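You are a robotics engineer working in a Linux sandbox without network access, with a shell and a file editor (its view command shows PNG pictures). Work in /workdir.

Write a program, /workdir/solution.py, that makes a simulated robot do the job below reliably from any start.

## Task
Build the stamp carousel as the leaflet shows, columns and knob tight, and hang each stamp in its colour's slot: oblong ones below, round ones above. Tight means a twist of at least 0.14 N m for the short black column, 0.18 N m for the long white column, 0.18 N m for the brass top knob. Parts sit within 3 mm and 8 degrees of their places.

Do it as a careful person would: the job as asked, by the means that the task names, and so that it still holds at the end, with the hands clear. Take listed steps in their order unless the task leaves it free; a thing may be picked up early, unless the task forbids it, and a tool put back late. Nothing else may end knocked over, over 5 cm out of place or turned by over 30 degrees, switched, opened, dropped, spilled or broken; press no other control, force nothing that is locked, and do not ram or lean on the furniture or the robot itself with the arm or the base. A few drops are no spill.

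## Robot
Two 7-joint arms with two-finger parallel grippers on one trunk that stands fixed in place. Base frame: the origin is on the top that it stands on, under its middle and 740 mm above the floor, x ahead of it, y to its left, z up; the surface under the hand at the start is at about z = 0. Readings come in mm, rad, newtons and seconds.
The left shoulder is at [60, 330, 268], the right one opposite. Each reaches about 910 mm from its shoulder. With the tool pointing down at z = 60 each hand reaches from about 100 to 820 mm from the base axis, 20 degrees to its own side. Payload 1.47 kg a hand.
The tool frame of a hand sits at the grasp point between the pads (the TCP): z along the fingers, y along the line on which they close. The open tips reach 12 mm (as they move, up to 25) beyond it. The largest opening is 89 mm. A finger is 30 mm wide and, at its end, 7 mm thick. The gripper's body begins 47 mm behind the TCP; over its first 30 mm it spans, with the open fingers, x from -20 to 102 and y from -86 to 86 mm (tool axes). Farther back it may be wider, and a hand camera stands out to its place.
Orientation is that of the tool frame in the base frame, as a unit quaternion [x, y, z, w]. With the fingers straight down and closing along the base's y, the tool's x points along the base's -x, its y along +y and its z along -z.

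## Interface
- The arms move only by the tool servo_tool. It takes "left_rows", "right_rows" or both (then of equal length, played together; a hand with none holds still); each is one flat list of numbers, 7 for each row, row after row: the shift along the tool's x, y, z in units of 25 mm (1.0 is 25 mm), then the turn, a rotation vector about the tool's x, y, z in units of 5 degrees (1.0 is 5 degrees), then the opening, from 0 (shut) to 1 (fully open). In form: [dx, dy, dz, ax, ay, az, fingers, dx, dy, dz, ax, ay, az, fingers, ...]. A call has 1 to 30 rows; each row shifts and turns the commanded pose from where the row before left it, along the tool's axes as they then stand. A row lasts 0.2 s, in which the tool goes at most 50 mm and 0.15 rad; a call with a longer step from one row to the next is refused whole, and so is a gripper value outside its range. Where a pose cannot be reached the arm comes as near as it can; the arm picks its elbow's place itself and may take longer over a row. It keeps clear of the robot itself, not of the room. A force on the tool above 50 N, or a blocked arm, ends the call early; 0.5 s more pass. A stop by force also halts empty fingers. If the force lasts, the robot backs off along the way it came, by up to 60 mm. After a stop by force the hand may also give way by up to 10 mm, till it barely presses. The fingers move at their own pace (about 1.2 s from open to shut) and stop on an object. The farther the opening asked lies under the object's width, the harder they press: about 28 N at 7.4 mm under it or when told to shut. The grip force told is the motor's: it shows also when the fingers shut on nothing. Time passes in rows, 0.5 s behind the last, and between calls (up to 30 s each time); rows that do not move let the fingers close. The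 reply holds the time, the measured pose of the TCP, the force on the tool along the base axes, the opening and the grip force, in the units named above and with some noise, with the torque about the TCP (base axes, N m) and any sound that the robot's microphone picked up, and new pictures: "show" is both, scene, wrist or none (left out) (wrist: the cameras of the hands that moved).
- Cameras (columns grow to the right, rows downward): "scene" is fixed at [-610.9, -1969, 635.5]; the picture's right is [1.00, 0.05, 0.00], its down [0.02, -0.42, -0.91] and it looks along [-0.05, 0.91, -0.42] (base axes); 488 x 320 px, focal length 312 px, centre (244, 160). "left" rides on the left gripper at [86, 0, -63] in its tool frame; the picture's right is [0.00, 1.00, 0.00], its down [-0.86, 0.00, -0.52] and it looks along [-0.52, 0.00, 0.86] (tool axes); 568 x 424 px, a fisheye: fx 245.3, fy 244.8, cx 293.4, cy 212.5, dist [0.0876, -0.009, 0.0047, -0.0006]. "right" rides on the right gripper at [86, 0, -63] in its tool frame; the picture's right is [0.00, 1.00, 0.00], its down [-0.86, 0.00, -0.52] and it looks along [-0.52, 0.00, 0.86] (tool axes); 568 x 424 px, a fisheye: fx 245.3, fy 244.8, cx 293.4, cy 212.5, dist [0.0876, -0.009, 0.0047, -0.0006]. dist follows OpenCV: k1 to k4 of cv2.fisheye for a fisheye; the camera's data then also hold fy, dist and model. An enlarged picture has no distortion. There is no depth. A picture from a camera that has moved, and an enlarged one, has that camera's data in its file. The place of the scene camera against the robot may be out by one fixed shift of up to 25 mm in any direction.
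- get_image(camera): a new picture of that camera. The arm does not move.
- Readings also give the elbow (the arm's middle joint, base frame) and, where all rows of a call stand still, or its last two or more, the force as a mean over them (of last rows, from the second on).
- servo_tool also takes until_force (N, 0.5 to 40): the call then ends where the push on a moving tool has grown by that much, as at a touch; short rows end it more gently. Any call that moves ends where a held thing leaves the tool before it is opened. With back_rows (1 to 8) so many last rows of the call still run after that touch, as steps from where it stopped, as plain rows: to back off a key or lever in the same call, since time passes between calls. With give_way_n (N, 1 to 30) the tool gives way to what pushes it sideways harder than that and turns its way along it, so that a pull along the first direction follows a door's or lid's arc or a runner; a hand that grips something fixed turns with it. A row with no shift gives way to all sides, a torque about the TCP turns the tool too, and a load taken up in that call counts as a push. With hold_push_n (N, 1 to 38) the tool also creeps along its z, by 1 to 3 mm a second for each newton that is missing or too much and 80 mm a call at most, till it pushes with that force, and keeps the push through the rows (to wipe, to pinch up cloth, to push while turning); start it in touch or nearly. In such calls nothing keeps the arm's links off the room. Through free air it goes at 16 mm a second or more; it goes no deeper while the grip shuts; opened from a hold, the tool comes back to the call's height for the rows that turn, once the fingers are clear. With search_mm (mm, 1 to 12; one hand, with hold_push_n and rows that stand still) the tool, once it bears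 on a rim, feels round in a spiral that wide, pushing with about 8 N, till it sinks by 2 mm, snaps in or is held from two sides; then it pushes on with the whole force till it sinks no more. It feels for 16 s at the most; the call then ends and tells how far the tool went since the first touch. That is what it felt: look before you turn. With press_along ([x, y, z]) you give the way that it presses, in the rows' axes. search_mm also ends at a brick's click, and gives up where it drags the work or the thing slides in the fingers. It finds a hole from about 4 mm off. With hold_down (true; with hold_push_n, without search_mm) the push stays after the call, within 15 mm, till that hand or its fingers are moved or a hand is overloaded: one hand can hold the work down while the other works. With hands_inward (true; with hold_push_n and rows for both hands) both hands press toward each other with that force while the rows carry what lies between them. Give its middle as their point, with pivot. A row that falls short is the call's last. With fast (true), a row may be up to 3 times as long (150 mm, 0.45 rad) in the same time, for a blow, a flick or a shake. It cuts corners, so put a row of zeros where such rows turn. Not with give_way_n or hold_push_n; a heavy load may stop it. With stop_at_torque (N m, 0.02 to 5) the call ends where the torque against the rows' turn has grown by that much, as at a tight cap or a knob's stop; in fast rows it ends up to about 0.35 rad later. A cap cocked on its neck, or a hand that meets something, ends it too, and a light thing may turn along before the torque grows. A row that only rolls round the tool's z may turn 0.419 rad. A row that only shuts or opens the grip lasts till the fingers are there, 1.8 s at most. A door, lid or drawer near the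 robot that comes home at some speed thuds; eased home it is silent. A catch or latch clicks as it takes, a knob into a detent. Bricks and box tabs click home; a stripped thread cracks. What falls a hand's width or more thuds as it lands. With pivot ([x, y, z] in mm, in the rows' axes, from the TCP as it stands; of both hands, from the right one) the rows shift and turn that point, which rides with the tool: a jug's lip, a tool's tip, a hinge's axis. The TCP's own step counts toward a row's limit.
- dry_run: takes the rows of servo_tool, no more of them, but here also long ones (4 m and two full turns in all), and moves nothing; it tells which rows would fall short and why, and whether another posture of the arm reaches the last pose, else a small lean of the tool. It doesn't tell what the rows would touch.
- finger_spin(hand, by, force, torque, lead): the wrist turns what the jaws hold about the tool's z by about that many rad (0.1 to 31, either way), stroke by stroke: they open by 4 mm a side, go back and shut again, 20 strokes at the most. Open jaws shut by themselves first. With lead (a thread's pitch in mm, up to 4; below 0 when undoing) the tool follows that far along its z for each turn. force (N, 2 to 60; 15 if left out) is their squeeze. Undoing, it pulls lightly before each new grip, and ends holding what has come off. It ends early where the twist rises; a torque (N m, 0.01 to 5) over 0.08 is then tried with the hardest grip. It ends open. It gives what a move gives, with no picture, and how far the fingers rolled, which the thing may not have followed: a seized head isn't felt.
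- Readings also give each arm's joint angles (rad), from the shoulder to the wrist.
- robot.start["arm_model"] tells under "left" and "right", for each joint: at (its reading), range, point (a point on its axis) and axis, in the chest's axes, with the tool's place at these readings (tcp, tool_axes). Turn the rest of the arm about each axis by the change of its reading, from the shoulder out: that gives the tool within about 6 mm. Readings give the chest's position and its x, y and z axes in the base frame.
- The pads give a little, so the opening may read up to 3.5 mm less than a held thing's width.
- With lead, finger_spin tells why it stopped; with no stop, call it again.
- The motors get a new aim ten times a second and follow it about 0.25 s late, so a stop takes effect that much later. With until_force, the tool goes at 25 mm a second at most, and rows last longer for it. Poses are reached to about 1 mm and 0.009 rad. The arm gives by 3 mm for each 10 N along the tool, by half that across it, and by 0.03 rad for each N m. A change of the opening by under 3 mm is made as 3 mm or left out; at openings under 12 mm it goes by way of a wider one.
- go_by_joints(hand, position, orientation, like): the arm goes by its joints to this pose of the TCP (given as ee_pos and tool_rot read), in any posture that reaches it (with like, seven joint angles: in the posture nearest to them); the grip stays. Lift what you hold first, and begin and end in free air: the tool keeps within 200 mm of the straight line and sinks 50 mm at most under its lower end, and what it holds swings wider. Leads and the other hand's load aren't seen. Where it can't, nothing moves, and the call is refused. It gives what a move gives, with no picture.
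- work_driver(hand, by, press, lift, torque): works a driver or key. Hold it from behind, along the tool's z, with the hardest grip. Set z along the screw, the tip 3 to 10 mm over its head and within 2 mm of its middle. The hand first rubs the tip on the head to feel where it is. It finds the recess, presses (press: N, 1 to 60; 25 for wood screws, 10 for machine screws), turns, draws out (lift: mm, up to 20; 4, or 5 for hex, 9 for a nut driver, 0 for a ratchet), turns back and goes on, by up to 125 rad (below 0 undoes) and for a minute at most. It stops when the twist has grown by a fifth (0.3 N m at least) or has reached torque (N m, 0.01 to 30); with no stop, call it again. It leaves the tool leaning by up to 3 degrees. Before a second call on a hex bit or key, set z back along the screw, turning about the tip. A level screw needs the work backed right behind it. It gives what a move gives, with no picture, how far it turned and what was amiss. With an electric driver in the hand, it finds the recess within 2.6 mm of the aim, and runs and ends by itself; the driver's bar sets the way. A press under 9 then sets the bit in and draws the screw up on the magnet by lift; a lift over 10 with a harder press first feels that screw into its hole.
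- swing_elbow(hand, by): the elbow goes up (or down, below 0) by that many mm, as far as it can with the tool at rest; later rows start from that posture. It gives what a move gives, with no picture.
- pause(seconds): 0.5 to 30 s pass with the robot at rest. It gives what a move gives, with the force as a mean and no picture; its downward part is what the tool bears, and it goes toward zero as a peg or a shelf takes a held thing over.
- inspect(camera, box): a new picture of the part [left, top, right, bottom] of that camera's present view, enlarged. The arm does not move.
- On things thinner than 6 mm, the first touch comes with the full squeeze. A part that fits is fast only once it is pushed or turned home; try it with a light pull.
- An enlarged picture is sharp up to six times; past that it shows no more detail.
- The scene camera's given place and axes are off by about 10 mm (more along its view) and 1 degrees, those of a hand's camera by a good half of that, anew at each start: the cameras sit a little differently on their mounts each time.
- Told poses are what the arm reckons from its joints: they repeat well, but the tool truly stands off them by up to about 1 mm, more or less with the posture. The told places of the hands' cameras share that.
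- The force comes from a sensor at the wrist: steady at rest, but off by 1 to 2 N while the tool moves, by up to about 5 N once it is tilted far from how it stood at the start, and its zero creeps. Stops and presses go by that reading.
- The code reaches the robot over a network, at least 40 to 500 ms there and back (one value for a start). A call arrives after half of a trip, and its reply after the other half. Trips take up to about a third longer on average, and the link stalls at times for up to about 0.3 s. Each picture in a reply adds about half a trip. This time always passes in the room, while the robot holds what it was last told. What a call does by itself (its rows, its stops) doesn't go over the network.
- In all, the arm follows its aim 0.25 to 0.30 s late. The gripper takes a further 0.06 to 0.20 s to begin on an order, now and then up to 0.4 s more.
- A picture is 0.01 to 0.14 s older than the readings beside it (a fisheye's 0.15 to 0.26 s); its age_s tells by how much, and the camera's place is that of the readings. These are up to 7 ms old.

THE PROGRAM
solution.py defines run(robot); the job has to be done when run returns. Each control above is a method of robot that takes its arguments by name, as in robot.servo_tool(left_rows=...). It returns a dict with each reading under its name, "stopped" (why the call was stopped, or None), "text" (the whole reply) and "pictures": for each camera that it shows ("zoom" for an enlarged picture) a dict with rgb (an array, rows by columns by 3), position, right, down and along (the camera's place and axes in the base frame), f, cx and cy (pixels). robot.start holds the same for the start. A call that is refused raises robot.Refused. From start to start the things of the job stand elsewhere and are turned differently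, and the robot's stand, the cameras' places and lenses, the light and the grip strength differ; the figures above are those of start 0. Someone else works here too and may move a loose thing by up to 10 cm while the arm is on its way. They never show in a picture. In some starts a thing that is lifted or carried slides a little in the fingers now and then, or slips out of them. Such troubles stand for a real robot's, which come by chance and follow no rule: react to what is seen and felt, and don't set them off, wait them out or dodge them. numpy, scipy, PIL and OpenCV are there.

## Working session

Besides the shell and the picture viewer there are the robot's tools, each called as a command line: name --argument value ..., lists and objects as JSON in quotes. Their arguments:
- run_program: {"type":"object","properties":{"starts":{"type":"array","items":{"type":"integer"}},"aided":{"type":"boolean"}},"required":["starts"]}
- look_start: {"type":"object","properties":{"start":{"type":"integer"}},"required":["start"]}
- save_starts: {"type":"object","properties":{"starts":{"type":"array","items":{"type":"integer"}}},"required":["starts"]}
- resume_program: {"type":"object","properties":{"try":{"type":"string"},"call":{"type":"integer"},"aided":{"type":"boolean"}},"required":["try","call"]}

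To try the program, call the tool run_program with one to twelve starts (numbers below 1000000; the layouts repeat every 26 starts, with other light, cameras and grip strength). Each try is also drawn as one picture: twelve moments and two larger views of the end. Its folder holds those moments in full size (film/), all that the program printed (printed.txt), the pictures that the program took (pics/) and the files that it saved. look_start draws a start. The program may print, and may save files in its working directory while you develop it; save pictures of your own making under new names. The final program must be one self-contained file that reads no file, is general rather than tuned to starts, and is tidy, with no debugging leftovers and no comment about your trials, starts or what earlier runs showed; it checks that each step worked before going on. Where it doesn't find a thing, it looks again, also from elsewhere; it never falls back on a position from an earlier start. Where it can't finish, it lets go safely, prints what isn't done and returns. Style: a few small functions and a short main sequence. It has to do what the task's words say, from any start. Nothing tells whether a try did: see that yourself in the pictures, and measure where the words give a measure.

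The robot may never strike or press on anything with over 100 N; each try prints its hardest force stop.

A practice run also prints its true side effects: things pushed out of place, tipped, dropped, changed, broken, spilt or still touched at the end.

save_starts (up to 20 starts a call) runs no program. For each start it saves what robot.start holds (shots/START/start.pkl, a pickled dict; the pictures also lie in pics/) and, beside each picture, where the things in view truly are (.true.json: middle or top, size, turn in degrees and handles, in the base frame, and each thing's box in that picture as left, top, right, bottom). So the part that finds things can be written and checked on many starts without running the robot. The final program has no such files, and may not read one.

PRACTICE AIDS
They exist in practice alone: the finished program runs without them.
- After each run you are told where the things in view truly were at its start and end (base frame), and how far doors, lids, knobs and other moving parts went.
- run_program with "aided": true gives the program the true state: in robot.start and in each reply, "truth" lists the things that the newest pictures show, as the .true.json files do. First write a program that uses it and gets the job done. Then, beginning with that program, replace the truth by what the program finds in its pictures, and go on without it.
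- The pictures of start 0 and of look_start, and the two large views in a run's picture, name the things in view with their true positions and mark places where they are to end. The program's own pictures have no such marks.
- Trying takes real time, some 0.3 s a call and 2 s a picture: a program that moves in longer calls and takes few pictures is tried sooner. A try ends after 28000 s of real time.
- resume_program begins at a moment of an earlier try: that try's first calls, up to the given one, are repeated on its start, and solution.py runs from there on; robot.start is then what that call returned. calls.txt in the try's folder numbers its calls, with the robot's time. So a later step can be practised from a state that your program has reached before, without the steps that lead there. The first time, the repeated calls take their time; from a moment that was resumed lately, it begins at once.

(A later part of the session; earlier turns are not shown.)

```bash
cd /workdir && wc -l src/* && cat src/00* src/10* src/15* src/20*
```

```text
   12 src/00_head.py
  144 src/10_geometry.py
  137 src/15_things.py
   93 src/20_arm.py
  229 src/25_vision.py
  236 src/30_hand.py
   81 src/40_cell.py
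  313 src/50_find.py
  207 src/60_plan.py
  220 src/70_steps.py
   72 src/80_main.py
 1744 total
from contextlib import suppress
from functools import lru_cache
from itertools import islice, product

import cv2
import numpy as np
from scipy.optimize import least_squares
from scipy.sparse.csgraph import dijkstra
from scipy.spatial.distance import cdist
from scipy.spatial.transform import Rotation


# ---------------------------------------------------------------- geometry

X, Y, Z = np.eye(3)
RANDOM = np.random.default_rng(0)


class Trouble(Exception):
    """A step did not work out and has to be planned anew."""


class NoWay(Trouble):
    """An arm cannot get to a posture."""


def turn(axis, angle):
    x, y, z = axis
    k = np.array([[0, -z, y], [z, 0, -x], [-y, x, 0]])
    return np.eye(3) + np.sin(angle) * k + (1 - np.cos(angle)) * k @ k


def rotvec(matrix):
    return Rotation.from_matrix(matrix).as_rotvec()


def from_rotvec(vector):
    return Rotation.from_rotvec(vector).as_matrix()


def unit(v):
    return v / (np.linalg.norm(v, axis=-1, keepdims=True) + 1e-12)


def heading(angle):
    return np.array([np.cos(angle), np.sin(angle), 0.0])


def circle(count):
    return np.array([heading(2 * np.pi * k / count) for k in range(count)])


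def bearing(v):
    return np.arctan2(v[1], v[0])


def wrap(angle, period=2 * np.pi):
    return (angle + period / 2) % period - period / 2


def frame(z, x):
    """Axes with the given z, and an x as near as can be to the given one."""
    y = unit(np.cross(z, x))
    return np.stack([np.cross(y, unit(z)), y, unit(z)], 1)


def down(yaw):
    """Tool axes with the fingers straight down and the camera toward yaw."""
    return frame(-Z, heading(yaw))


class Pose:
    def __init__(self, p=(0, 0, 0), R=np.eye(3)):
        self.p, self.R = np.array(p, float), R

    def __matmul__(self, other):
        if isinstance(other, Pose):
            return Pose(self.p + self.R @ other.p, self.R @ other.R)
        return np.asarray(other) @ self.R.T + self.p

    def __add__(self, shift):
        return Pose(self.p + shift, self.R)

    def __sub__(self, shift):
        return Pose(self.p - shift, self.R)

    def inverse(self):
        return Pose(-self.R.T @ self.p, self.R.T)

    def nudged(self, shift, spin=(0, 0, 0)):
        """Shifted along and turned about its own axes."""
        return self @ Pose(shift, from_rotvec(spin))

    @property
    def yaw(self):
        return bearing(self.R[:, 0])

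    @property
    def axis(self):
        return self.R[:, 2]


def upright(position, yaw=0.0):
    return Pose(position, turn(Z, yaw))


def apart(a, b):
    """The distance between two points as seen from above."""
    return np.hypot(*(a - b)[:2])


def alike(a, b):
    return np.linalg.norm(a.p - b.p) < 30 and np.linalg.norm(rotvec(a.R.T @ b.R)) < 0.6


class Solids:
    """Boxes and cylinders, each given as (pose, half sizes); a cylinder has two: radius and half length."""

    def __init__(self, items):
        self.p = np.array([pose.p for pose, _ in items])[:, None]
        self.R = np.array([pose.R for pose, _ in items])
        self.half = np.array([[h[0], h[-2] if len(h) == 3 else 1e6, h[-1]] for _, h in items])[:, None]
        self.round = np.array([len(h) == 2 for _, h in items])[:, None]

    def gap(self, balls):
        """The distance of each ball (x, y, z, radius) from the nearest solid."""
        local = np.abs((balls[:, :3] - self.p) @ self.R)
        local[..., 0] = np.where(self.round, np.hypot(local[..., 0], local[..., 1]), local[..., 0])
        out = local - self.half
        distance = np.linalg.norm(np.maximum(out, 0), axis=2) + np.minimum(out.max(2), 0)
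        return distance.min(0) - balls[:, 3]

    def hide(self, points, eye):
        """For each solid and point, whether the solid stands between the point and the eye."""
        start, way = (eye - self.p) @ self.R, (points - eye) @ self.R + 1e-9
        middle, spread = -start / way, self.half / np.abs(way)
        first, last = (middle - spread).max(2), (middle + spread).min(2)
        square = (way[..., :2] ** 2).sum(2)
        middle = -(start[..., :2] * way[..., :2]).sum(2) / square
        spread = middle ** 2 + (self.half[..., 0] ** 2 - (start[..., :2] ** 2).sum(2)) / square
        spread = np.where(self.round, np.sqrt(np.maximum(spread, 0)), np.inf)
        return np.minimum(np.minimum(last, middle + spread), 0.997) > np.maximum(np.maximum(first, middle - spread), 0)


def ball_gap(a, b):
    return (cdist(a[:, :3], b[:, :3]) - a[:, 3:] - b[:, 3]).min()


def ball_row(a, b, radius, count):
    return np.c_[np.linspace(a, b, count), np.full(count, radius)]


def placed(pose, balls):
    return np.c_[pose @ balls[:, :3], balls[:, 3]]


# ---------------------------------------------------------------- the things of the job

LOWER_COLOURS = 'red', 'orange', 'yellow', 'green', 'teal', 'blue', 'purple', 'black'
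UPPER_COLOURS = 'red', 'white', 'green', 'yellow', 'blue', 'black'
LYING = frame(X, Z)


class Part:
    """A convex piece of a thing, in the thing's frame."""

    def __init__(self, colour, corners, is_round=True):
        self.colour, self.corners = colour, corners
        low, high = corners.min(0), corners.max(0)
        self.middle, half = (low + high) / 2, (high - low) / 2
        self.half = half[::2] if is_round else half
        spread = corners[np.linspace(0, len(corners) - 1, 19).astype(int)] - self.middle
        self.probes = self.middle + np.vstack([0.75 * spread, 0.35 * spread[::4]])


def turned(colour, *profile, at=0):
    """A part of round section, from its (radius, height) pairs."""
    ring = circle(48 if profile[0][0] > 40 else 24)
    return Part(colour, at + np.vstack([radius * ring + height * Z for radius, height in profile]))


class Kind:
    """A thing's shape, standing on its origin with z up, and how it is gripped."""

    def __init__(self, parts, main, tips, width, marks=(), notches=(), labels=(), sides=(), rests=(Pose(),), turns=1):
        self.parts, self.main = parts, parts[main]
        self.marks, self.notches, self.labels = list(marks), list(notches), list(labels)
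        self.telling = {0, main, -1} | {k for k, part in enumerate(parts) if part.colour == 'steel'}
        self.tips, self.width = tips, width  # from above: the fingertips' height and what they close on
        self.sides = sides  # the heights at which it can be taken from the side
        self.rests, self.turns = rests, turns  # how it may lie on the table, the usual way first
        self.height = max(part.corners[:, 2].max() for part in parts)
        self.radius = max(np.hypot(*part.corners[:, :2].T).max() for part in parts)
        self.is_plate = self.radius > 50
        self.balls = np.vstack([covering(part) for part in parts])


def covering(part):
    """Balls that fill out a part, for keeping it clear of things while it is carried."""
    half = part.half
    if len(half) == 3:
        return np.array([[x, y, part.middle[2], half[2]] for x in (-4, 4) for y in np.linspace(-14, 14, 4)])
    if half[0] > 40:
        return np.array([[*(r * heading(a) + part.middle), 4] for r in (half[0] - 4, 0.6 * half[0])
                         for a in np.linspace(0, 2 * np.pi, 32, endpoint=False)])
    radius = min(half)
    if half[0] > 1.2 * radius:
        return np.array([[*((half[0] - radius) * heading(a) + part.middle), radius] for a in np.arange(6) * np.pi / 3])
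    end = (half[1] - radius) * Z
    return ball_row(part.middle - end, part.middle + end, radius, int(end[2] / radius * 1.5) + 2)


def column_kind(colour, length):
    parts = [turned(colour, (12.7, 0), (12.7, length)), turned('steel', (3.6, length), (3.6, length + 24))]
    return Kind(parts, 0, length - 24, 26, sides=[at for at in (14, 21, 6, 0, 30, 37) if at < length - 40],
                rests=[Pose(12.6 * Z, LYING), Pose()])


def disc_kind(radius, colours):
    slots = {colour: 2 * np.pi * k / len(colours) for k, colour in enumerate(colours)}
    dots = [turned(colour, (7.2, 3.1), (7.2, 3.2), at=(radius - 37) * heading(a)) for colour, a in slots.items()]
    notch = np.array([(radius - x, y, 3.1) for x in (3, 22) for y in (-6.2, 6.2)])
    kind = Kind([turned('grey', (radius, 0), (radius, 3)), turned('grey', (15.8, 3), (15.8, 15))], 0, 5.5, 31,
                marks=dots, notches=[Part('not grey', notch @ turn(Z, a).T) for a in slots.values()], turns=48)
    kind.slots, kind.hook = slots, radius - 18  # where a stamp hangs
    return kind


def cuboid(colour, *spans):
    return Part(colour, np.array(list(product(*spans)), float), is_round=False)


def stamp_kind(colour, oblong):
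    """The label of an oblong stamp faces its x."""
    labels = [cuboid('paper', (9.6, 9.9), (-21, 21), (2, 15.4))] if oblong else []
    if oblong:
        block = cuboid('wood', (-9.5, 9.5), (-20.7, 20.7), (2.3, 15.8))
        lying = [Pose(10 * Z, LYING), Pose(21 * Z, turn(Y, 0.2) @ frame(X, Y))]
    else:
        block, lying = turned('wood', (13.5, 0), (13.5, 15)), [Pose(13.5 * Z, turn(Y, 0.05) @ LYING)]
    head = turned(colour, (5, 40), (8.5, 42), (10.3, 45), (11, 50), (11, 56), (10, 60), (7.5, 63.3), (3.5, 65))
    return Kind([block, turned(colour, (4.3, 15), (4.3, 40)), head], 2, 44, 22, labels=labels, sides=(10, 4, 16),
                rests=[Pose(), *lying], turns=24 if oblong else 1)


BASE = Kind([turned('black', (75, 0), (75, 9)), turned('black', (16, 12), (16, 24)),
             turned('steel', (4, 24), (4, 33))], 0, 14.5, 32)
KNOB = Kind([turned('yellow', (12, 0), (12, 10)), turned('yellow', (12, 10), (15.6, 11.3), (15.6, 25), (11.2, 29.8))], 1, 11, 32,
            sides=(-6,), rests=[Pose(), Pose(16 * Z, LYING)])


class Thing:
    def __init__(self, name, kind, support=None, seat=Pose(), twist=0.0, keyed=False):
        self.name, self.kind = name, kind
        self.support, self.seat = support, seat  # what it belongs on, and its pose in that thing's frame
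        self.twist, self.keyed = twist, keyed  # the twist that it must hold, and whether it must face a given way
        self.hangs = seat.p[2] < 0
        self.pose, self.last_seen = None, None  # the pose is None while it is lost or held
        self.seated, self.tight = support is None, not twist
        self.label = 0.0  # how sure it is that an oblong stamp's label is where its pose says

    @property
    def place(self):
        return self.support.pose @ self.seat

    @property
    def mounted(self):
        """Whether it is on the carousel, well seated or not."""
        return self.pose.p[2] > 22.5

    def rests_on(self, other):
        return self is other or bool(self.support and self.support.rests_on(other))

    def solids(self, pose=None, parts=None):
        return [((pose or self.pose) @ Pose(part.middle), part.half) for part in parts or self.kind.parts]


def stamps_for(disc, oblong):
    return [Thing(f'{colour} {"oblong" if oblong else "round"} stamp', stamp_kind(colour, oblong), disc,
                  upright(disc.kind.hook * heading(angle) - 40 * Z, angle), keyed=oblong)
            for colour, angle in disc.kind.slots.items()]


def job_list(base):
    """The things to be fitted, in the leaflet's order."""
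    short = Thing('short black column', column_kind('black', 62), base, Pose(24 * Z), twist=0.14)
    large = Thing('large disc', disc_kind(91.5, LOWER_COLOURS), base, upright(86 * Z, np.radians(-89.5)), keyed=True)
    long = Thing('long white column', column_kind('white', 74), large, Pose(16 * Z), twist=0.18)
    small = Thing('small disc', disc_kind(66.5, UPPER_COLOURS), large, upright(90 * Z, np.radians(6.5)), keyed=True)
    knob = Thing('brass knob', KNOB, small, Pose(16 * Z), twist=0.18)
    return [short, large, long, *stamps_for(large, True), small, knob, *stamps_for(small, False)]


# ---------------------------------------------------------------- the arms

FULL_OPENING = 88.8
JOINT_MARGIN = 0.04


def fingertip(opening):
    """How far the fingertips reach beyond the TCP."""
    return np.sqrt(55 ** 2 - (opening / 2 - 9.5) ** 2) - 30


@lru_cache(None)
def hand_balls(opening):
    """Balls that cover the gripper and its camera, in the tool frame."""
    tip, half, balls = fingertip(opening), opening / 2, []
    for side in (1, -1):
        balls += [(x, side * (half + 3.5), tip - 4, 4) for x in (-11, -4, 4, 11)]
        balls += [(x, side * (half + 6.5), tip - z, 7) for x in (-8, 0, 8) for z in (15, 26, 37)]
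        balls += [(0, side * (half + 7), tip - 48, 14), (0, side * (half + 25), tip - 60, 13),
                  (0, side * (41 + 0.38 * opening), -40 - 0.26 * opening, 13),
                  (0, side * 29, -64, 25), (0, side * 17, -102, 37), (0, side * 15, -140, 41),
                  (-46, side * 6, -90, 15), (-46, side * 6, -106, 15), (86, side * 4, -72, 22)]
    return np.array(balls + [(0, 0, -64, 25), (55, 0, -105, 20), (84, 0, -88, 20)], float)


class Kinematics:
    def __init__(self, model, chest):
        self.at, self.limits = np.array(model['at']), np.array(model['range'])
        self.points, self.axes = np.array(model['point']) + chest, unit(np.array(model['axis']))
        self.tool = Pose(np.array(model['tcp']) + chest, np.array(model['tool_axes']).T)
        self.shoulder = self.points[0]

    def chain(self, q):
        """The tool's pose, and a point on and the direction of each joint's axis."""
        R, shift, points, axes = np.eye(3), np.zeros(3), [], []
        for point, axis, angle in zip(self.points, self.axes, q - self.at):
            points.append(R @ point + shift)
            axes.append(R @ axis)
            R = R @ turn(axis, angle)
            shift = points[-1] - R @ point
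        return Pose(shift, R) @ self.tool, np.array(points), np.array(axes)

    def allows(self, q):
        return q is not None and (np.abs(q - self.limits.mean(1)) < np.ptp(self.limits, axis=1) / 2 - JOINT_MARGIN).all()

    def slack(self, q):
        """How far the elbow is from being folded shut; close to that it swings out by itself in straight moves."""
        return self.limits[3, 1] - q[3]

    def solve(self, pose, seed):
        """Joint angles near the seed, with its third joint kept and without regard to stops, that reach the pose."""
        q, free = np.array(seed, float), [0, 1, 3, 4, 5, 6]
        for _ in range(25):
            tool, points, axes = self.chain(q)
            error = np.r_[(pose.p - tool.p) / 300, rotvec(pose.R @ tool.R.T)]
            if np.abs(error).max() < 1e-3:
                return wrap(q - self.limits.mean(1)) + self.limits.mean(1)
            jacobian = np.c_[np.cross(axes, tool.p - points) / 300, axes].T[:, free]
            step = np.linalg.solve(jacobian.T @ jacobian + 1e-4 * np.eye(6), jacobian.T @ error)
            q[free] += step * min(1, 0.7 / np.abs(step).max())
        return None

    def postures(self, pose):
        """Postures that reach the pose, the one with the elbow straight above first."""
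        wrist = pose @ [0, 0, -240] - self.shoulder
        reach, sense = np.hypot(*wrist[:2]), self.axes[0, 2]
        for swivel in (0, 0.5, -0.5, 1.0, -1.0) if 125 < reach and np.linalg.norm(wrist) < 740 else ():
            q = np.array([sense * bearing(wrist) - swivel, (reach - 480) / 380, swivel, 2.2, 0, 0.9, 0])
            q[6] = -sense * bearing(self.chain(q)[0].R.T @ pose.R[:, 0])
            q = self.solve(pose, q)
            if self.allows(q):
                yield q

    def folded(self, facing, roll=0, lean=0.75):
        """The posture with the hand drawn in and up toward that bearing, fingers down."""
        return np.array([self.axes[0, 2] * facing, -lean, 0, 2.3, 0, 0.84 + lean, roll])

    def body(self, q):
        """The tool's pose, balls round the arm's near part and balls round its far part."""
        tool, points, axes = self.chain(q)
        shoulder, elbow, wrist = points[1], points[3], points[4]
        along = axes[4] * np.sign(axes[4] @ (wrist - elbow))
        foot = shoulder * [1, 1, 0]
        near = [ball_row(foot + 30 * Z, foot + 78 * Z, 67, 2), ball_row(foot + 125 * Z, shoulder, 55, 4),
                ball_row(shoulder - 88 * axes[1], shoulder + 72 * axes[1], 45, 4),
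                ball_row(0.67 * shoulder + 0.33 * points[2] - 55 * axes[1], points[2], 59, 4)]
        far = [ball_row(elbow - 45 * axes[3], elbow + 85 * axes[3], 56, 3),
               ball_row(wrist - 300 * along, wrist - 60 * along, 52, 5),
               ball_row(wrist - 40 * axes[5], wrist + 40 * axes[5], 48, 2),
               ball_row(tool @ [0, 0, -250], tool @ [0, 0, -175], 46, 3)]
        return tool, np.vstack(near), np.vstack(far)
```

```bash
cd /workdir && cat src/25* src/30*
```

```text
# ---------------------------------------------------------------- seeing

HUES = {  # logs of red over green and of blue over both, against the table's colour; pale and full shades
    'table': [(0, 0), (-0.04, 0.15), (0.02, -0.1)], 'wood': [(0.13, -0.22), (0.22, -0.42)],
    'red': [(0.5, -0.25), (0.95, -0.55)], 'orange': [(0.46, -0.72), (0.58, -1.2)],
    'yellow': [(0.12, -0.75), (0.18, -1.25)], 'green': [(-0.4, -0.06), (-0.75, -0.15)],
    'teal': [(-0.5, 0.35), (-1.05, 0.67)], 'blue': [(-0.17, 0.6), (-0.42, 1.0)],
    'purple': [(0.22, 0.35), (0.43, 0.62)]}
BITS = {name: 1 << k for k, name in enumerate([*HUES, 'black', 'grey', 'white', 'steel', 'not grey'])}
BITS['paper'] = BITS['table'] | BITS['white']


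def hues(rgb):
    red, green, blue = np.moveaxis(np.log(rgb + 0.06), -1, 0)
    return red - green, blue - (red + green) / 2, np.maximum(np.maximum(red, green), blue) - 0.06


def name_colours(rgb):
    """For each pixel, the bits of the colours that it may have; the picture is given in units of the table's colour."""
    warm, cool, light = hues(cv2.GaussianBlur(rgb, (0, 0), 0.7))
    codes = np.array([BITS[name] for name, shades in HUES.items() for _ in shades], np.uint16)
    bits = codes[np.argmin([(warm - a) ** 2 + (cool - b) ** 2 for shades in HUES.values() for a, b in shades], 0)]
    cool = cool - 0.08 * light
    bare = ((np.abs(warm) < 0.05) & (np.abs(cool) < 0.035) & (light > -0.8)).astype(np.float32)
    light = light - cv2.blur(light * bare, (91, 91)) / (cv2.blur(bare, (91, 91)) + 0.05)
    plain = bits == BITS['table']
    bits[plain] = 0
    for name, rule in dict(table=(cool < 0.05) & (light > -0.9), black=(light - 1.5 * cool < -0.66) & (light < -0.35),
                           grey=(cool > 0.075) & (light > -0.7), steel=(cool > 0.04) | (light < -0.5),
                           white=(light + 7 * cool > 0.36) & (light > -0.35)).items():
        bits[plain & rule] |= BITS[name]
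    bits[bits & BITS['grey'] == 0] |= BITS['not grey']
    return bits


class View:
    """A picture of a hand's camera."""

    def __init__(self, hand, picture):
        self.hand, self.picture = hand, picture
        self.told_axes = np.array([picture['right'], picture['down'], picture['along']], float)
        self.focal, self.centre = np.array([[picture['f'], picture['fy']], [picture['cx'], picture['cy']]])
        self.rgb, self.robot = picture['rgb'], Solids(hand.screens())
        pixels = np.mgrid[4:self.rgb.shape[1]:8, 4:self.rgb.shape[0]:8].reshape(2, -1).T
        pixels = pixels[self.shows_table(pixels, hand.cell.screens())]
        if len(pixels) > 60:
            samples = self.rgb[pixels[:, 1], pixels[:, 0]].astype(float)
            samples = samples[samples.max(1) > 0.6 * np.percentile(samples.max(1), 80)]
            warm, cool, _ = hues(samples / 120)
            typical = np.argsort(cool)[len(cool) // 6:len(cool) // 3]
            alike = np.hypot(warm - np.median(warm[typical]), cool - np.median(cool[typical]))
            hand.table_colour = np.median(samples[alike <= max(0.05, alike.min())], 0).astype(np.float32)
        self.table_colour = hand.table_colour
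        self.bits = name_colours(self.rgb / self.table_colour)

    @property
    def eye(self):
        return self.picture['position'] - self.hand.bias + self.hand.mount[:3] @ self.told_axes

    @property
    def axes(self):
        return cv2.Rodrigues(self.hand.mount[3:])[0] @ self.told_axes

    def bend(self, angle):
        (a, b, c, d), square = self.picture['dist'], angle ** 2
        return 1 + square * (a + square * (b + square * (c + square * d)))

    def project(self, points):
        local = (points - self.eye) @ self.axes.T
        off = np.hypot(local[..., :1], local[..., 1:2]) + 1e-9
        angle = np.minimum(np.arctan2(off, local[..., 2:]), 1.7)
        return local[..., :2] * (angle * self.bend(angle) / off) * self.focal + self.centre

    def on_plane(self, pixels, height):
        flat = (pixels - self.centre) / self.focal
        angle = off = np.hypot(flat[:, :1], flat[:, 1:]) + 1e-9
        for _ in range(8):
            angle = off / self.bend(angle)
        rays = np.c_[flat / off * np.sin(angle), np.cos(angle)] @ self.axes
        return self.eye + rays * (height - self.eye[2]) / np.minimum(rays[:, 2:], -1e-3)

    def framed(self, pixels):
        """Whether pixels lie within the picture and the lens's circle."""
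        height, width = self.rgb.shape[:2]
        u, v = pixels[..., 0], pixels[..., 1]
        return ((u > 3) & (u < width - 4) & (v > 3) & (v < height - 4)
                & (np.hypot(u - self.centre[0], v - self.centre[1]) < 0.48 * width))

    def shows(self, points, screens):
        seen = self.framed(self.project(points))
        for solids in (self.robot, screens):
            if seen.any():
                seen[seen] = ~solids.hide(points[seen], self.eye).any(0)
        return seen

    def shows_table(self, pixels, screens):
        points = self.on_plane(pixels, 0.5)
        clear = self.hand.cell.on_table(points)
        clear[clear] = self.shows(points[clear], screens)
        return clear

    def has(self, pixels, colour):
        u, v = np.moveaxis(np.rint(pixels).astype(int), -1, 0)
        return self.bits[v.clip(0, self.bits.shape[0] - 1), u.clip(0, self.bits.shape[1] - 1)] & BITS[colour] > 0

    def outline(self, corners):
        """Points on the outline of a convex body, their pixels and the outward normals there."""
        middle, eye = corners.mean(0), self.eye
        local = (corners - eye) @ frame(middle - eye, self.axes[1] + 0.01)
        flat = local[:, :2] / np.maximum(local[:, 2:], 1)
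        hull = cv2.convexHull(np.float32(1000 * flat), returnPoints=False)[:, 0]
        hull = np.r_[hull, hull[0]]
        run = np.r_[0, np.cumsum(np.linalg.norm(np.diff(self.project(corners[hull]), axis=0), axis=1))]
        count = int(np.clip(run[-1] / 4, 12, 90))
        at = (np.arange(count) + np.array([[0.5], [0.4], [0.6]])) / count * run[-1]
        points = np.stack([np.interp(at, run, corners[hull, k]) for k in range(3)], 2)
        pixels, before, after = self.project(points)
        normals = unit((after - before)[:, ::-1] * [1, -1])
        normals *= np.sign(((pixels - self.project(middle)) * normals).sum(1, keepdims=True))
        return points[0], pixels, normals

    def edges(self, pixels, normals, colour, reach):
        """How far along each normal the edge of that colour lies, and how well it looks the part."""
        steps = np.arange(-2 * reach - 4, 2 * reach + 5) / 2
        lines = np.float32(pixels[:, None] + steps[:, None] * normals[:, None])
        shades = cv2.remap(self.rgb, lines[..., 0], lines[..., 1], cv2.INTER_CUBIC).astype(float)
        slope = np.linalg.norm(shades[:, 4:] - shades[:, :-4], axis=2)
        match = self.has(lines, colour)
        inside, outside = match[:, :-8] | match[:, 1:-7], ~match[:, 8:]
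        before, here, after = slope[:, 1:-3], slope[:, 2:-2], slope[:, 3:-1]
        contrast = here / (shades[:, 4:-4].sum(2) / 3 + 25) * (here >= before) * (here >= after)
        merit = np.sqrt(contrast) * (0.35 + inside) * (0.7 + outside) * np.exp(-0.7 * (steps[4:-4] / reach) ** 2)
        best = np.arange(len(pixels)), merit.argmax(1)
        shift = (before - after)[best] / ((before - 2 * here + after)[best] - 1e-6)
        return (steps[4:-4][best[1]] + shift.clip(-2, 2) / 4,
                (contrast[best] > 0.06) * (0.4 + 0.6 * inside[best]) * (0.6 + 0.4 * outside[best]))


class Trace:
    """The edges that a view shows near the outline of a thing in a supposed pose."""

    def __init__(self, view, thing, pose, screens, reach):
        kind, bodies, found = thing.kind, thing.kind.parts + thing.kind.labels, []
        own = Solids(thing.solids(pose, bodies))
        self.view, self.scale = view, view.picture['f'] / np.linalg.norm(pose @ kind.main.middle - view.eye)
        for index, part in enumerate(bodies + kind.marks + kind.notches):
            points, pixels, normals = view.outline(pose @ part.corners)
            seen = view.shows(points, screens) & ~own.hide(points, view.eye)[np.arange(len(bodies)) != index].any(0)
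            off, merit = view.edges(pixels, normals, part.colour, int(np.clip(reach * self.scale, 2, 14)))
            found.append(np.c_[pose.inverse() @ points, normals, pixels + off[:, None] * normals, merit,
                               np.full(len(off), -1 if part in kind.marks else index)][seen])
        found = np.vstack(found)
        self.points, self.normals, self.pixels = found[:, :3], found[:, 3:5], found[:, 5:7]
        self.merit, self.part = found[:, 7], found[:, 8]

    def misses(self, pose):
        return ((self.view.project(pose @ self.points) - self.pixels) * self.normals).sum(1)

    def agreement(self, pose):
        return self.merit * np.exp(-(self.misses(pose) / (1.1 + 0.7 * self.scale)) ** 2)


def fit(views, thing, pose, screens, freedom, axes=np.eye(3), reaches=(5, 3, 1.5)):
    """Moves a thing's pose, by about the given freedom along and round the axes, till its outline meets the edges.
    Returns the pose and the share of the outline that is borne out."""
    pivot, state = Pose(pose @ thing.kind.main.middle, axes), np.zeros(6)
    local = pivot.inverse() @ pose

    def moved(x):
        return pivot.nudged((x * freedom)[:3], (x * freedom)[3:]) @ local

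    for reach in reaches:
        traces = [Trace(view, thing, moved(state), screens, reach) for view in views]
        weight = np.concatenate([trace.merit for trace in traces])
        if weight.sum() < 6:
            return pose, 0.0
        for _ in range(4):
            trials = [np.concatenate([trace.misses(trial) for trace in traces])
                      for trial in map(moved, state + 1e-3 * np.eye(7, 6, -1))]
            slopes = (np.array(trials[1:]) - trials[0]) / 1e-3
            pull = slopes * weight / (1 + (trials[0] / (0.3 * reach + 0.3)) ** 2)
            state = state - np.linalg.solve(pull @ slopes.T + np.eye(6), pull @ trials[0] + state)
    pose = moved(state)
    agreement = np.concatenate([trace.agreement(pose) for trace in traces])
    part = np.concatenate([trace.part for trace in traces])
    shares = [agreement[part == k].mean() for k in thing.kind.telling if (part == k).sum() > 4]
    return pose, (agreement.mean() + min(shares, default=0)) / 2 * min(1, len(part) / 25)


def likeness(view, kind, origins, axes):
    """For many poses at once, how much of a thing's inside has the right colour."""
    score, weight = 0, 0
    for part in kind.parts + kind.marks:
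        probes = part.probes[::1 if part in kind.parts else 8]
        pixels = view.project(origins[..., None, :] + probes @ np.swapaxes(axes, -1, -2))
        shaded = 'table' if part.colour == 'white' else kind.main.colour
        match = np.maximum(view.has(pixels, part.colour), 0.4 * view.has(pixels, shaded))
        share = 0.3 if min(part.half) < 4.5 and part is not kind.main else 1
        score, weight = score + share * np.where(view.framed(pixels), match, 0.5).mean(-1), weight + share
    return score / weight


def guesses(view, kind, cue, rest, screens):
    """The likeliest poses, each with its score, for a thing resting that way where the colour of its cue shows."""
    middle, step = rest @ cue.middle, np.clip(cue.half[0] / 8, 3.5, 7)
    pixels = np.argwhere(view.bits[::2, ::2] & BITS[cue.colour])[:, ::-1] * 2
    spots, first = np.unique(np.rint(view.on_plane(pixels, middle[2])[:, :2] / step) @ [1, 1j], return_index=True)
    spots = np.c_[spots.real * step, spots.imag * step, np.full(len(spots), middle[2])]
    spots = spots[view.shows_table(pixels[first], screens) & (np.linalg.norm(spots - view.eye, axis=1) < 750)]
    if len(spots) == 0:
        return []
    rings = np.multiply.outer([0.65 * cue.half[0], cue.half[0] + 12], circle(8))
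    pixels = view.project(spots[:, None, None] + rings)
    inside, outside = np.where(view.framed(pixels), view.has(pixels, cue.colour), 0.6).mean(2).T
    order = np.argsort(outside - 2 * inside)
    spots = spots[order[((inside > 0.55) & (outside < 0.7))[order]][:150]]
    count = kind.turns if rest.axis[2] > 0.9 else 24
    axes = np.array([turn(Z, bearing(way)) @ rest.R for way in circle(count)])
    origins = spots[:, None] - axes @ cue.middle
    scores, best = likeness(view, kind, origins, axes), []
    while len(best) < 3 and scores.max(initial=0) > 0.55:
        spot, way = np.unravel_index(scores.argmax(), scores.shape)
        near = np.linalg.norm(spots - spots[spot], axis=1) < 1.5 * cue.half[0] + 8
        middle = np.average(origins[near, way], 0, np.exp(40 * scores[near, way]))
        best.append((scores[spot, way], Pose(middle, axes[way])))
        scores[near] = 0
    return best


# ---------------------------------------------------------------- the hands

SWEEP = np.array([600, 600, 350, 450, 250, 300, 110])  # mm that a hand may travel for a radian of each joint
BERTH = 13  # the room that the robot asks for round its links
STILL = np.zeros(3), np.zeros(3)


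def shortest_path(costs, free):
    """The cheapest chain of nodes from node 0 to node 1 whose legs are all free, or None."""
    while True:
        path, before = [1], dijkstra(costs, indices=0, return_predecessors=True)[1]
        if before[1] < 0:
            return None
        while path[0]:
            path.insert(0, before[path[0]])
        blocked = next((leg for leg in zip(path, path[1:]) if not free(*leg)), None)
        if blocked is None:
            return path
        costs[blocked] = np.inf


class Hand:
    """One arm with its gripper and camera."""

    def __init__(self, cell, name):
        self.cell, self.name = cell, name
        self.arm = Kinematics(cell.reply['arm_model'][name], np.array(cell.reply['chest position']))
        self.side = np.sign(self.arm.shoulder[1])
        self.bias = np.zeros(3)  # by which this arm's readings differ from the first one's
        self.mount = np.zeros(6)  # by how much the camera sits shifted and turned
        self.table_colour = np.float32([150, 140, 115])
        self.aim, self.opening = self.pose, self.width
        self.load, self.hold = None, None  # the thing held, and its pose in the tool frame
        self.rest = None  # the posture in which it waits
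        self.goal, self.barred = self.q, []  # the posture last gone to, and those that have led nowhere

    def read(self, what):
        return np.array(self.cell.reply[f'{self.name}_{what}'], float)

    @property
    def pose(self):
        return Pose(self.read('ee_pos') - self.bias, Rotation.from_quat(self.read('tool_rot')).as_matrix())

    @property
    def q(self):
        return self.read('joint angles')

    @property
    def width(self):
        return float(self.read('grip_width'))

    @property
    def other(self):
        return next(hand for hand in self.cell.hands if hand is not self)

    def end_balls(self):
        balls = hand_balls(round(self.width))
        return np.vstack([balls, placed(self.hold, self.load.kind.balls)]) if self.load else balls

    def balls(self):
        tool, near, far = self.arm.body(self.q)
        return np.vstack([near, far, placed(tool, self.end_balls())])

    def berth(self, q=None, end=None):
        """The balls that the other arm has to keep out of."""
        tool, near, far = self.arm.body(self.q if q is None else q)
        end = placed(tool, self.end_balls() if end is None else end)
        return np.vstack([near + [0, 0, 0, BERTH], far + [0, 0, 0, BERTH + 7], end])

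    def screens(self):
        """The parts of the robot that may stand in this hand's pictures, as solids."""
        tool, half, tip = self.pose, self.width / 2, fingertip(self.width)
        gripper = [(tool.nudged([0, side * (half + out), tip - back]), size) for side in (1, -1)
                   for out, back, size in [(4, 5, (16, 4, 6)), (7.5, 30, (16, 7.5, 21)), (23, 62, (18, 19, 14))]]
        gripper.append((tool.nudged([0, 0, -66]), (24, 50, 20)))
        balls = np.vstack([self.arm.body(self.q)[1], self.other.balls()])
        return gripper + [(Pose(ball[:3]), (ball[3], ball[3])) for ball in balls if 12 < ball[3] > ball[2] - tool.p[2] - 60]

    def look(self):
        self.cell.call('pause', seconds=0.5)
        return View(self, self.cell.call('get_image', camera=self.name)['pictures'][self.name])

    def gap(self, q, solids, end, rival):
        """The room that a posture leaves to the solids, the arm itself and the balls round the other arm."""
        tool, near, far = self.arm.body(q)
        end = placed(tool, end)
        every = np.vstack([near[-4:], far, end])
        return min(solids.gap(every).min(), ball_gap(every, rival), ball_gap(np.vstack([far[-5:], end]), near) - BERTH)

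    def reach(self, poses, solids, end, margin, rival=None):
        """A posture at the first pose from which the others can be gone through with that margin, or None."""
        if any(solids.gap(placed(pose, end)).min() < margin for pose in poses[::-1]):
            return None
        rival = self.other.berth(self.other.rest) if rival is None else rival
        failed = [q for q in self.barred if alike(self.arm.chain(q)[0], poses[0])]
        for first in self.arm.postures(poses[0]) if len(failed) < 2 else ():
            if any(np.abs(first - q).max() < 0.3 for q in failed):
                continue
            q = first
            for pose in poses:
                before, q = q, self.arm.solve(pose, q)
                if (not self.arm.allows(q) or self.arm.slack(q) < min(0.12, 0.02 * margin)
                        or np.abs(q - before).max() > 2 or self.gap(q, solids, end, rival) < margin):
                    break
            else:
                return first
        return None

    def route(self, goal):
        """Postures that lead to the goal by straight moves of the joints."""
        solids, end, rival, start = self.cell.solids(), self.end_balls(), self.other.berth(), self.q
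        slack = [min(18, self.gap(q, solids, end, rival) - 1.5) for q in (start, goal)]
        nodes = []
        for share in (0, 0.5, 1):
            q = start + share * (goal - start)
            nodes += [q + lift * np.array([0, -1, 0, 0, 0, np.cos(q[4]), 0]) for lift in (0.15, 0.4)]
            tool = self.arm.chain(q)[0]
            facing = bearing(tool.p - self.arm.shoulder)
            nodes += [self.arm.solve(tool + lift * Z, q) for lift in (60, 160)]
            nodes += [self.arm.folded(facing, roll, lean) for roll in {start[6], goal[6], q[6]} for lean in (0.75, 1.2)]

        def usable(q):
            return self.arm.allows(q) and self.arm.chain(q)[0].p[2] > 120 and self.gap(q, solids, end, rival) > 18

        nodes = [start, goal, *filter(usable, nodes)]

        @lru_cache(None)
        def free(i, j):
            count = int(np.abs(nodes[j] - nodes[i]) @ SWEEP / 25) + 3
            way, steps = np.linspace(nodes[i], nodes[j], count), np.arange(count)
            tips = np.array([self.arm.chain(q)[0].p for q in way])
            if tips[:, 2].min() < min(tips[0, 2], tips[-1, 2]) - 35:
                return False
            rise = (steps - count / 6).clip(0)
            need = np.minimum((18 if i else slack[0]) + rise, (slack[1] if j == 1 else 18) + rise[::-1]).clip(None, 18)
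            return all(self.gap(way[k], solids, end, rival) >= need[k] for k in sorted(steps[1:-1], key=lambda k: k % 5))

        for _ in range(5):
            costs = cdist(nodes, nodes, 'chebyshev') + 0.8
            path = shortest_path(costs, free)
            if path:
                return [nodes[k] for k in path[1:]]
            tries = [nodes[k] + RANDOM.normal(0, [0.3, 0.3, 0.3, 0.3, 0.2, 0.3, 0.8]) for k in (0, 1, -1) * 15]
            nodes += [q for q in tries if usable(q)][:12]
        raise NoWay(f'there is no free way for the {self.name} arm')

    def swing(self, q, pose=None, splits=3):
        """Goes straight to a posture, in halves if need be."""
        start, pose = self.q, pose or self.arm.chain(q)[0]
        strays = np.linalg.norm(self.arm.chain((start + q) / 2)[0].p - (self.pose.p + pose.p) / 2) > 120
        reply = None if strays else self.cell.call(
            'go_by_joints', hand=self.name, position=(pose.p + self.bias).tolist(), like=q.tolist(),
            orientation=Rotation.from_matrix(pose.R).as_quat().tolist())
        if reply:
            self.aim = self.pose if reply['stopped'] else pose
            self.feel()
            if reply['stopped']:
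                raise Trouble(reply['stopped'])
        elif splits:
            self.swing((start + q) / 2, None, splits - 1)
            self.swing(q, pose, splits - 1)
        else:
            raise NoWay(f'the {self.name} arm finds no way')

    def travel(self, goal, pose=None):
        """Goes to a posture, and to the pose meant by it, round everything that is known."""
        self.goal = goal
        try:
            for q in self.route(goal)[:-1]:
                self.swing(q)
            self.swing(goal, pose)
        except NoWay:
            self.barred.append(goal)
            raise

    def park(self):
        if np.abs(self.q - self.rest).max() > 0.3:
            self.travel(self.rest)

    def rows(self, rows, **options):
        """Plays rows of (shift in mm, turn in rad) along the tool's axes; tells whether they were cut short."""
        flat = [float(v) for shift, spin in rows
                for v in (*np.divide(shift, 25), *np.degrees(spin) / 5, min(1, self.opening / FULL_OPENING))]
        reply = self.cell.call('servo_tool', **{self.name + '_rows': flat}, **options)
        for shift, spin in rows:
            self.aim = self.aim.nudged(shift, spin)
        beyond = not reply or 'out of reach' in reply['text']
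        if beyond and options:
            self.barred.append(self.goal)
        short = beyond or bool(reply['stopped'])
        if short or options.keys() - {'until_force'}:
            self.aim = self.pose
        self.feel()
        return short

    def slide(self, target, speed=150, **options):
        """Moves the tool on a straight line; tells whether it was stopped on the way."""
        start, q = self.aim, self.arm.solve(target, self.q)
        if q is not None and self.arm.slack(q) < min(0.03, self.arm.slack(self.q)):
            raise NoWay(f'the {self.name} arm cannot fold any further')
        shift, spin = target.p - start.p, rotvec(start.R.T @ target.R)
        count = int(max(np.linalg.norm(shift) / (0.2 * speed), np.linalg.norm(spin) / 0.1)) + 1
        rows = [((start.R @ from_rotvec(spin * k / count)).T @ shift / count, spin / count) for k in range(count)]
        return any(self.rows(rows[k:k + 30], **options) for k in range(0, count, 30))

    def withdraw(self, distance):
        """Draws the hand back along its fingers, or else straight up."""
        for target in (self.aim.nudged([0, 0, -distance]), self.aim + distance * Z):
            with suppress(NoWay):
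                return self.slide(target)

    def grip(self, opening):
        self.opening = opening
        self.rows([STILL])

    def feel(self):
        """Notices when the load has slipped out of the fingers."""
        if self.load and self.width < 14:
            thing, self.load = self.load, None
            thing.last_seen = self.pose @ self.hold
            raise Trouble(f'the {thing.name} slipped out of the fingers')

    def close_on(self, thing, pose, width):
        """Shuts the fingers on a thing, which they centre between them."""
        self.grip(0)
        if not width - 5 < self.width < width + 3:
            raise Trouble(f'the fingers did not close well on the {thing.name}')
        hold = self.pose.inverse() @ pose
        self.load, self.hold = thing, hold - Y * (hold @ [0, 0, thing.kind.tips])[1]
        thing.pose, thing.last_seen = None, pose

    def give_up_load(self):
        thing, self.load = self.load, None
        thing.pose = thing.last_seen = self.pose @ self.hold
```

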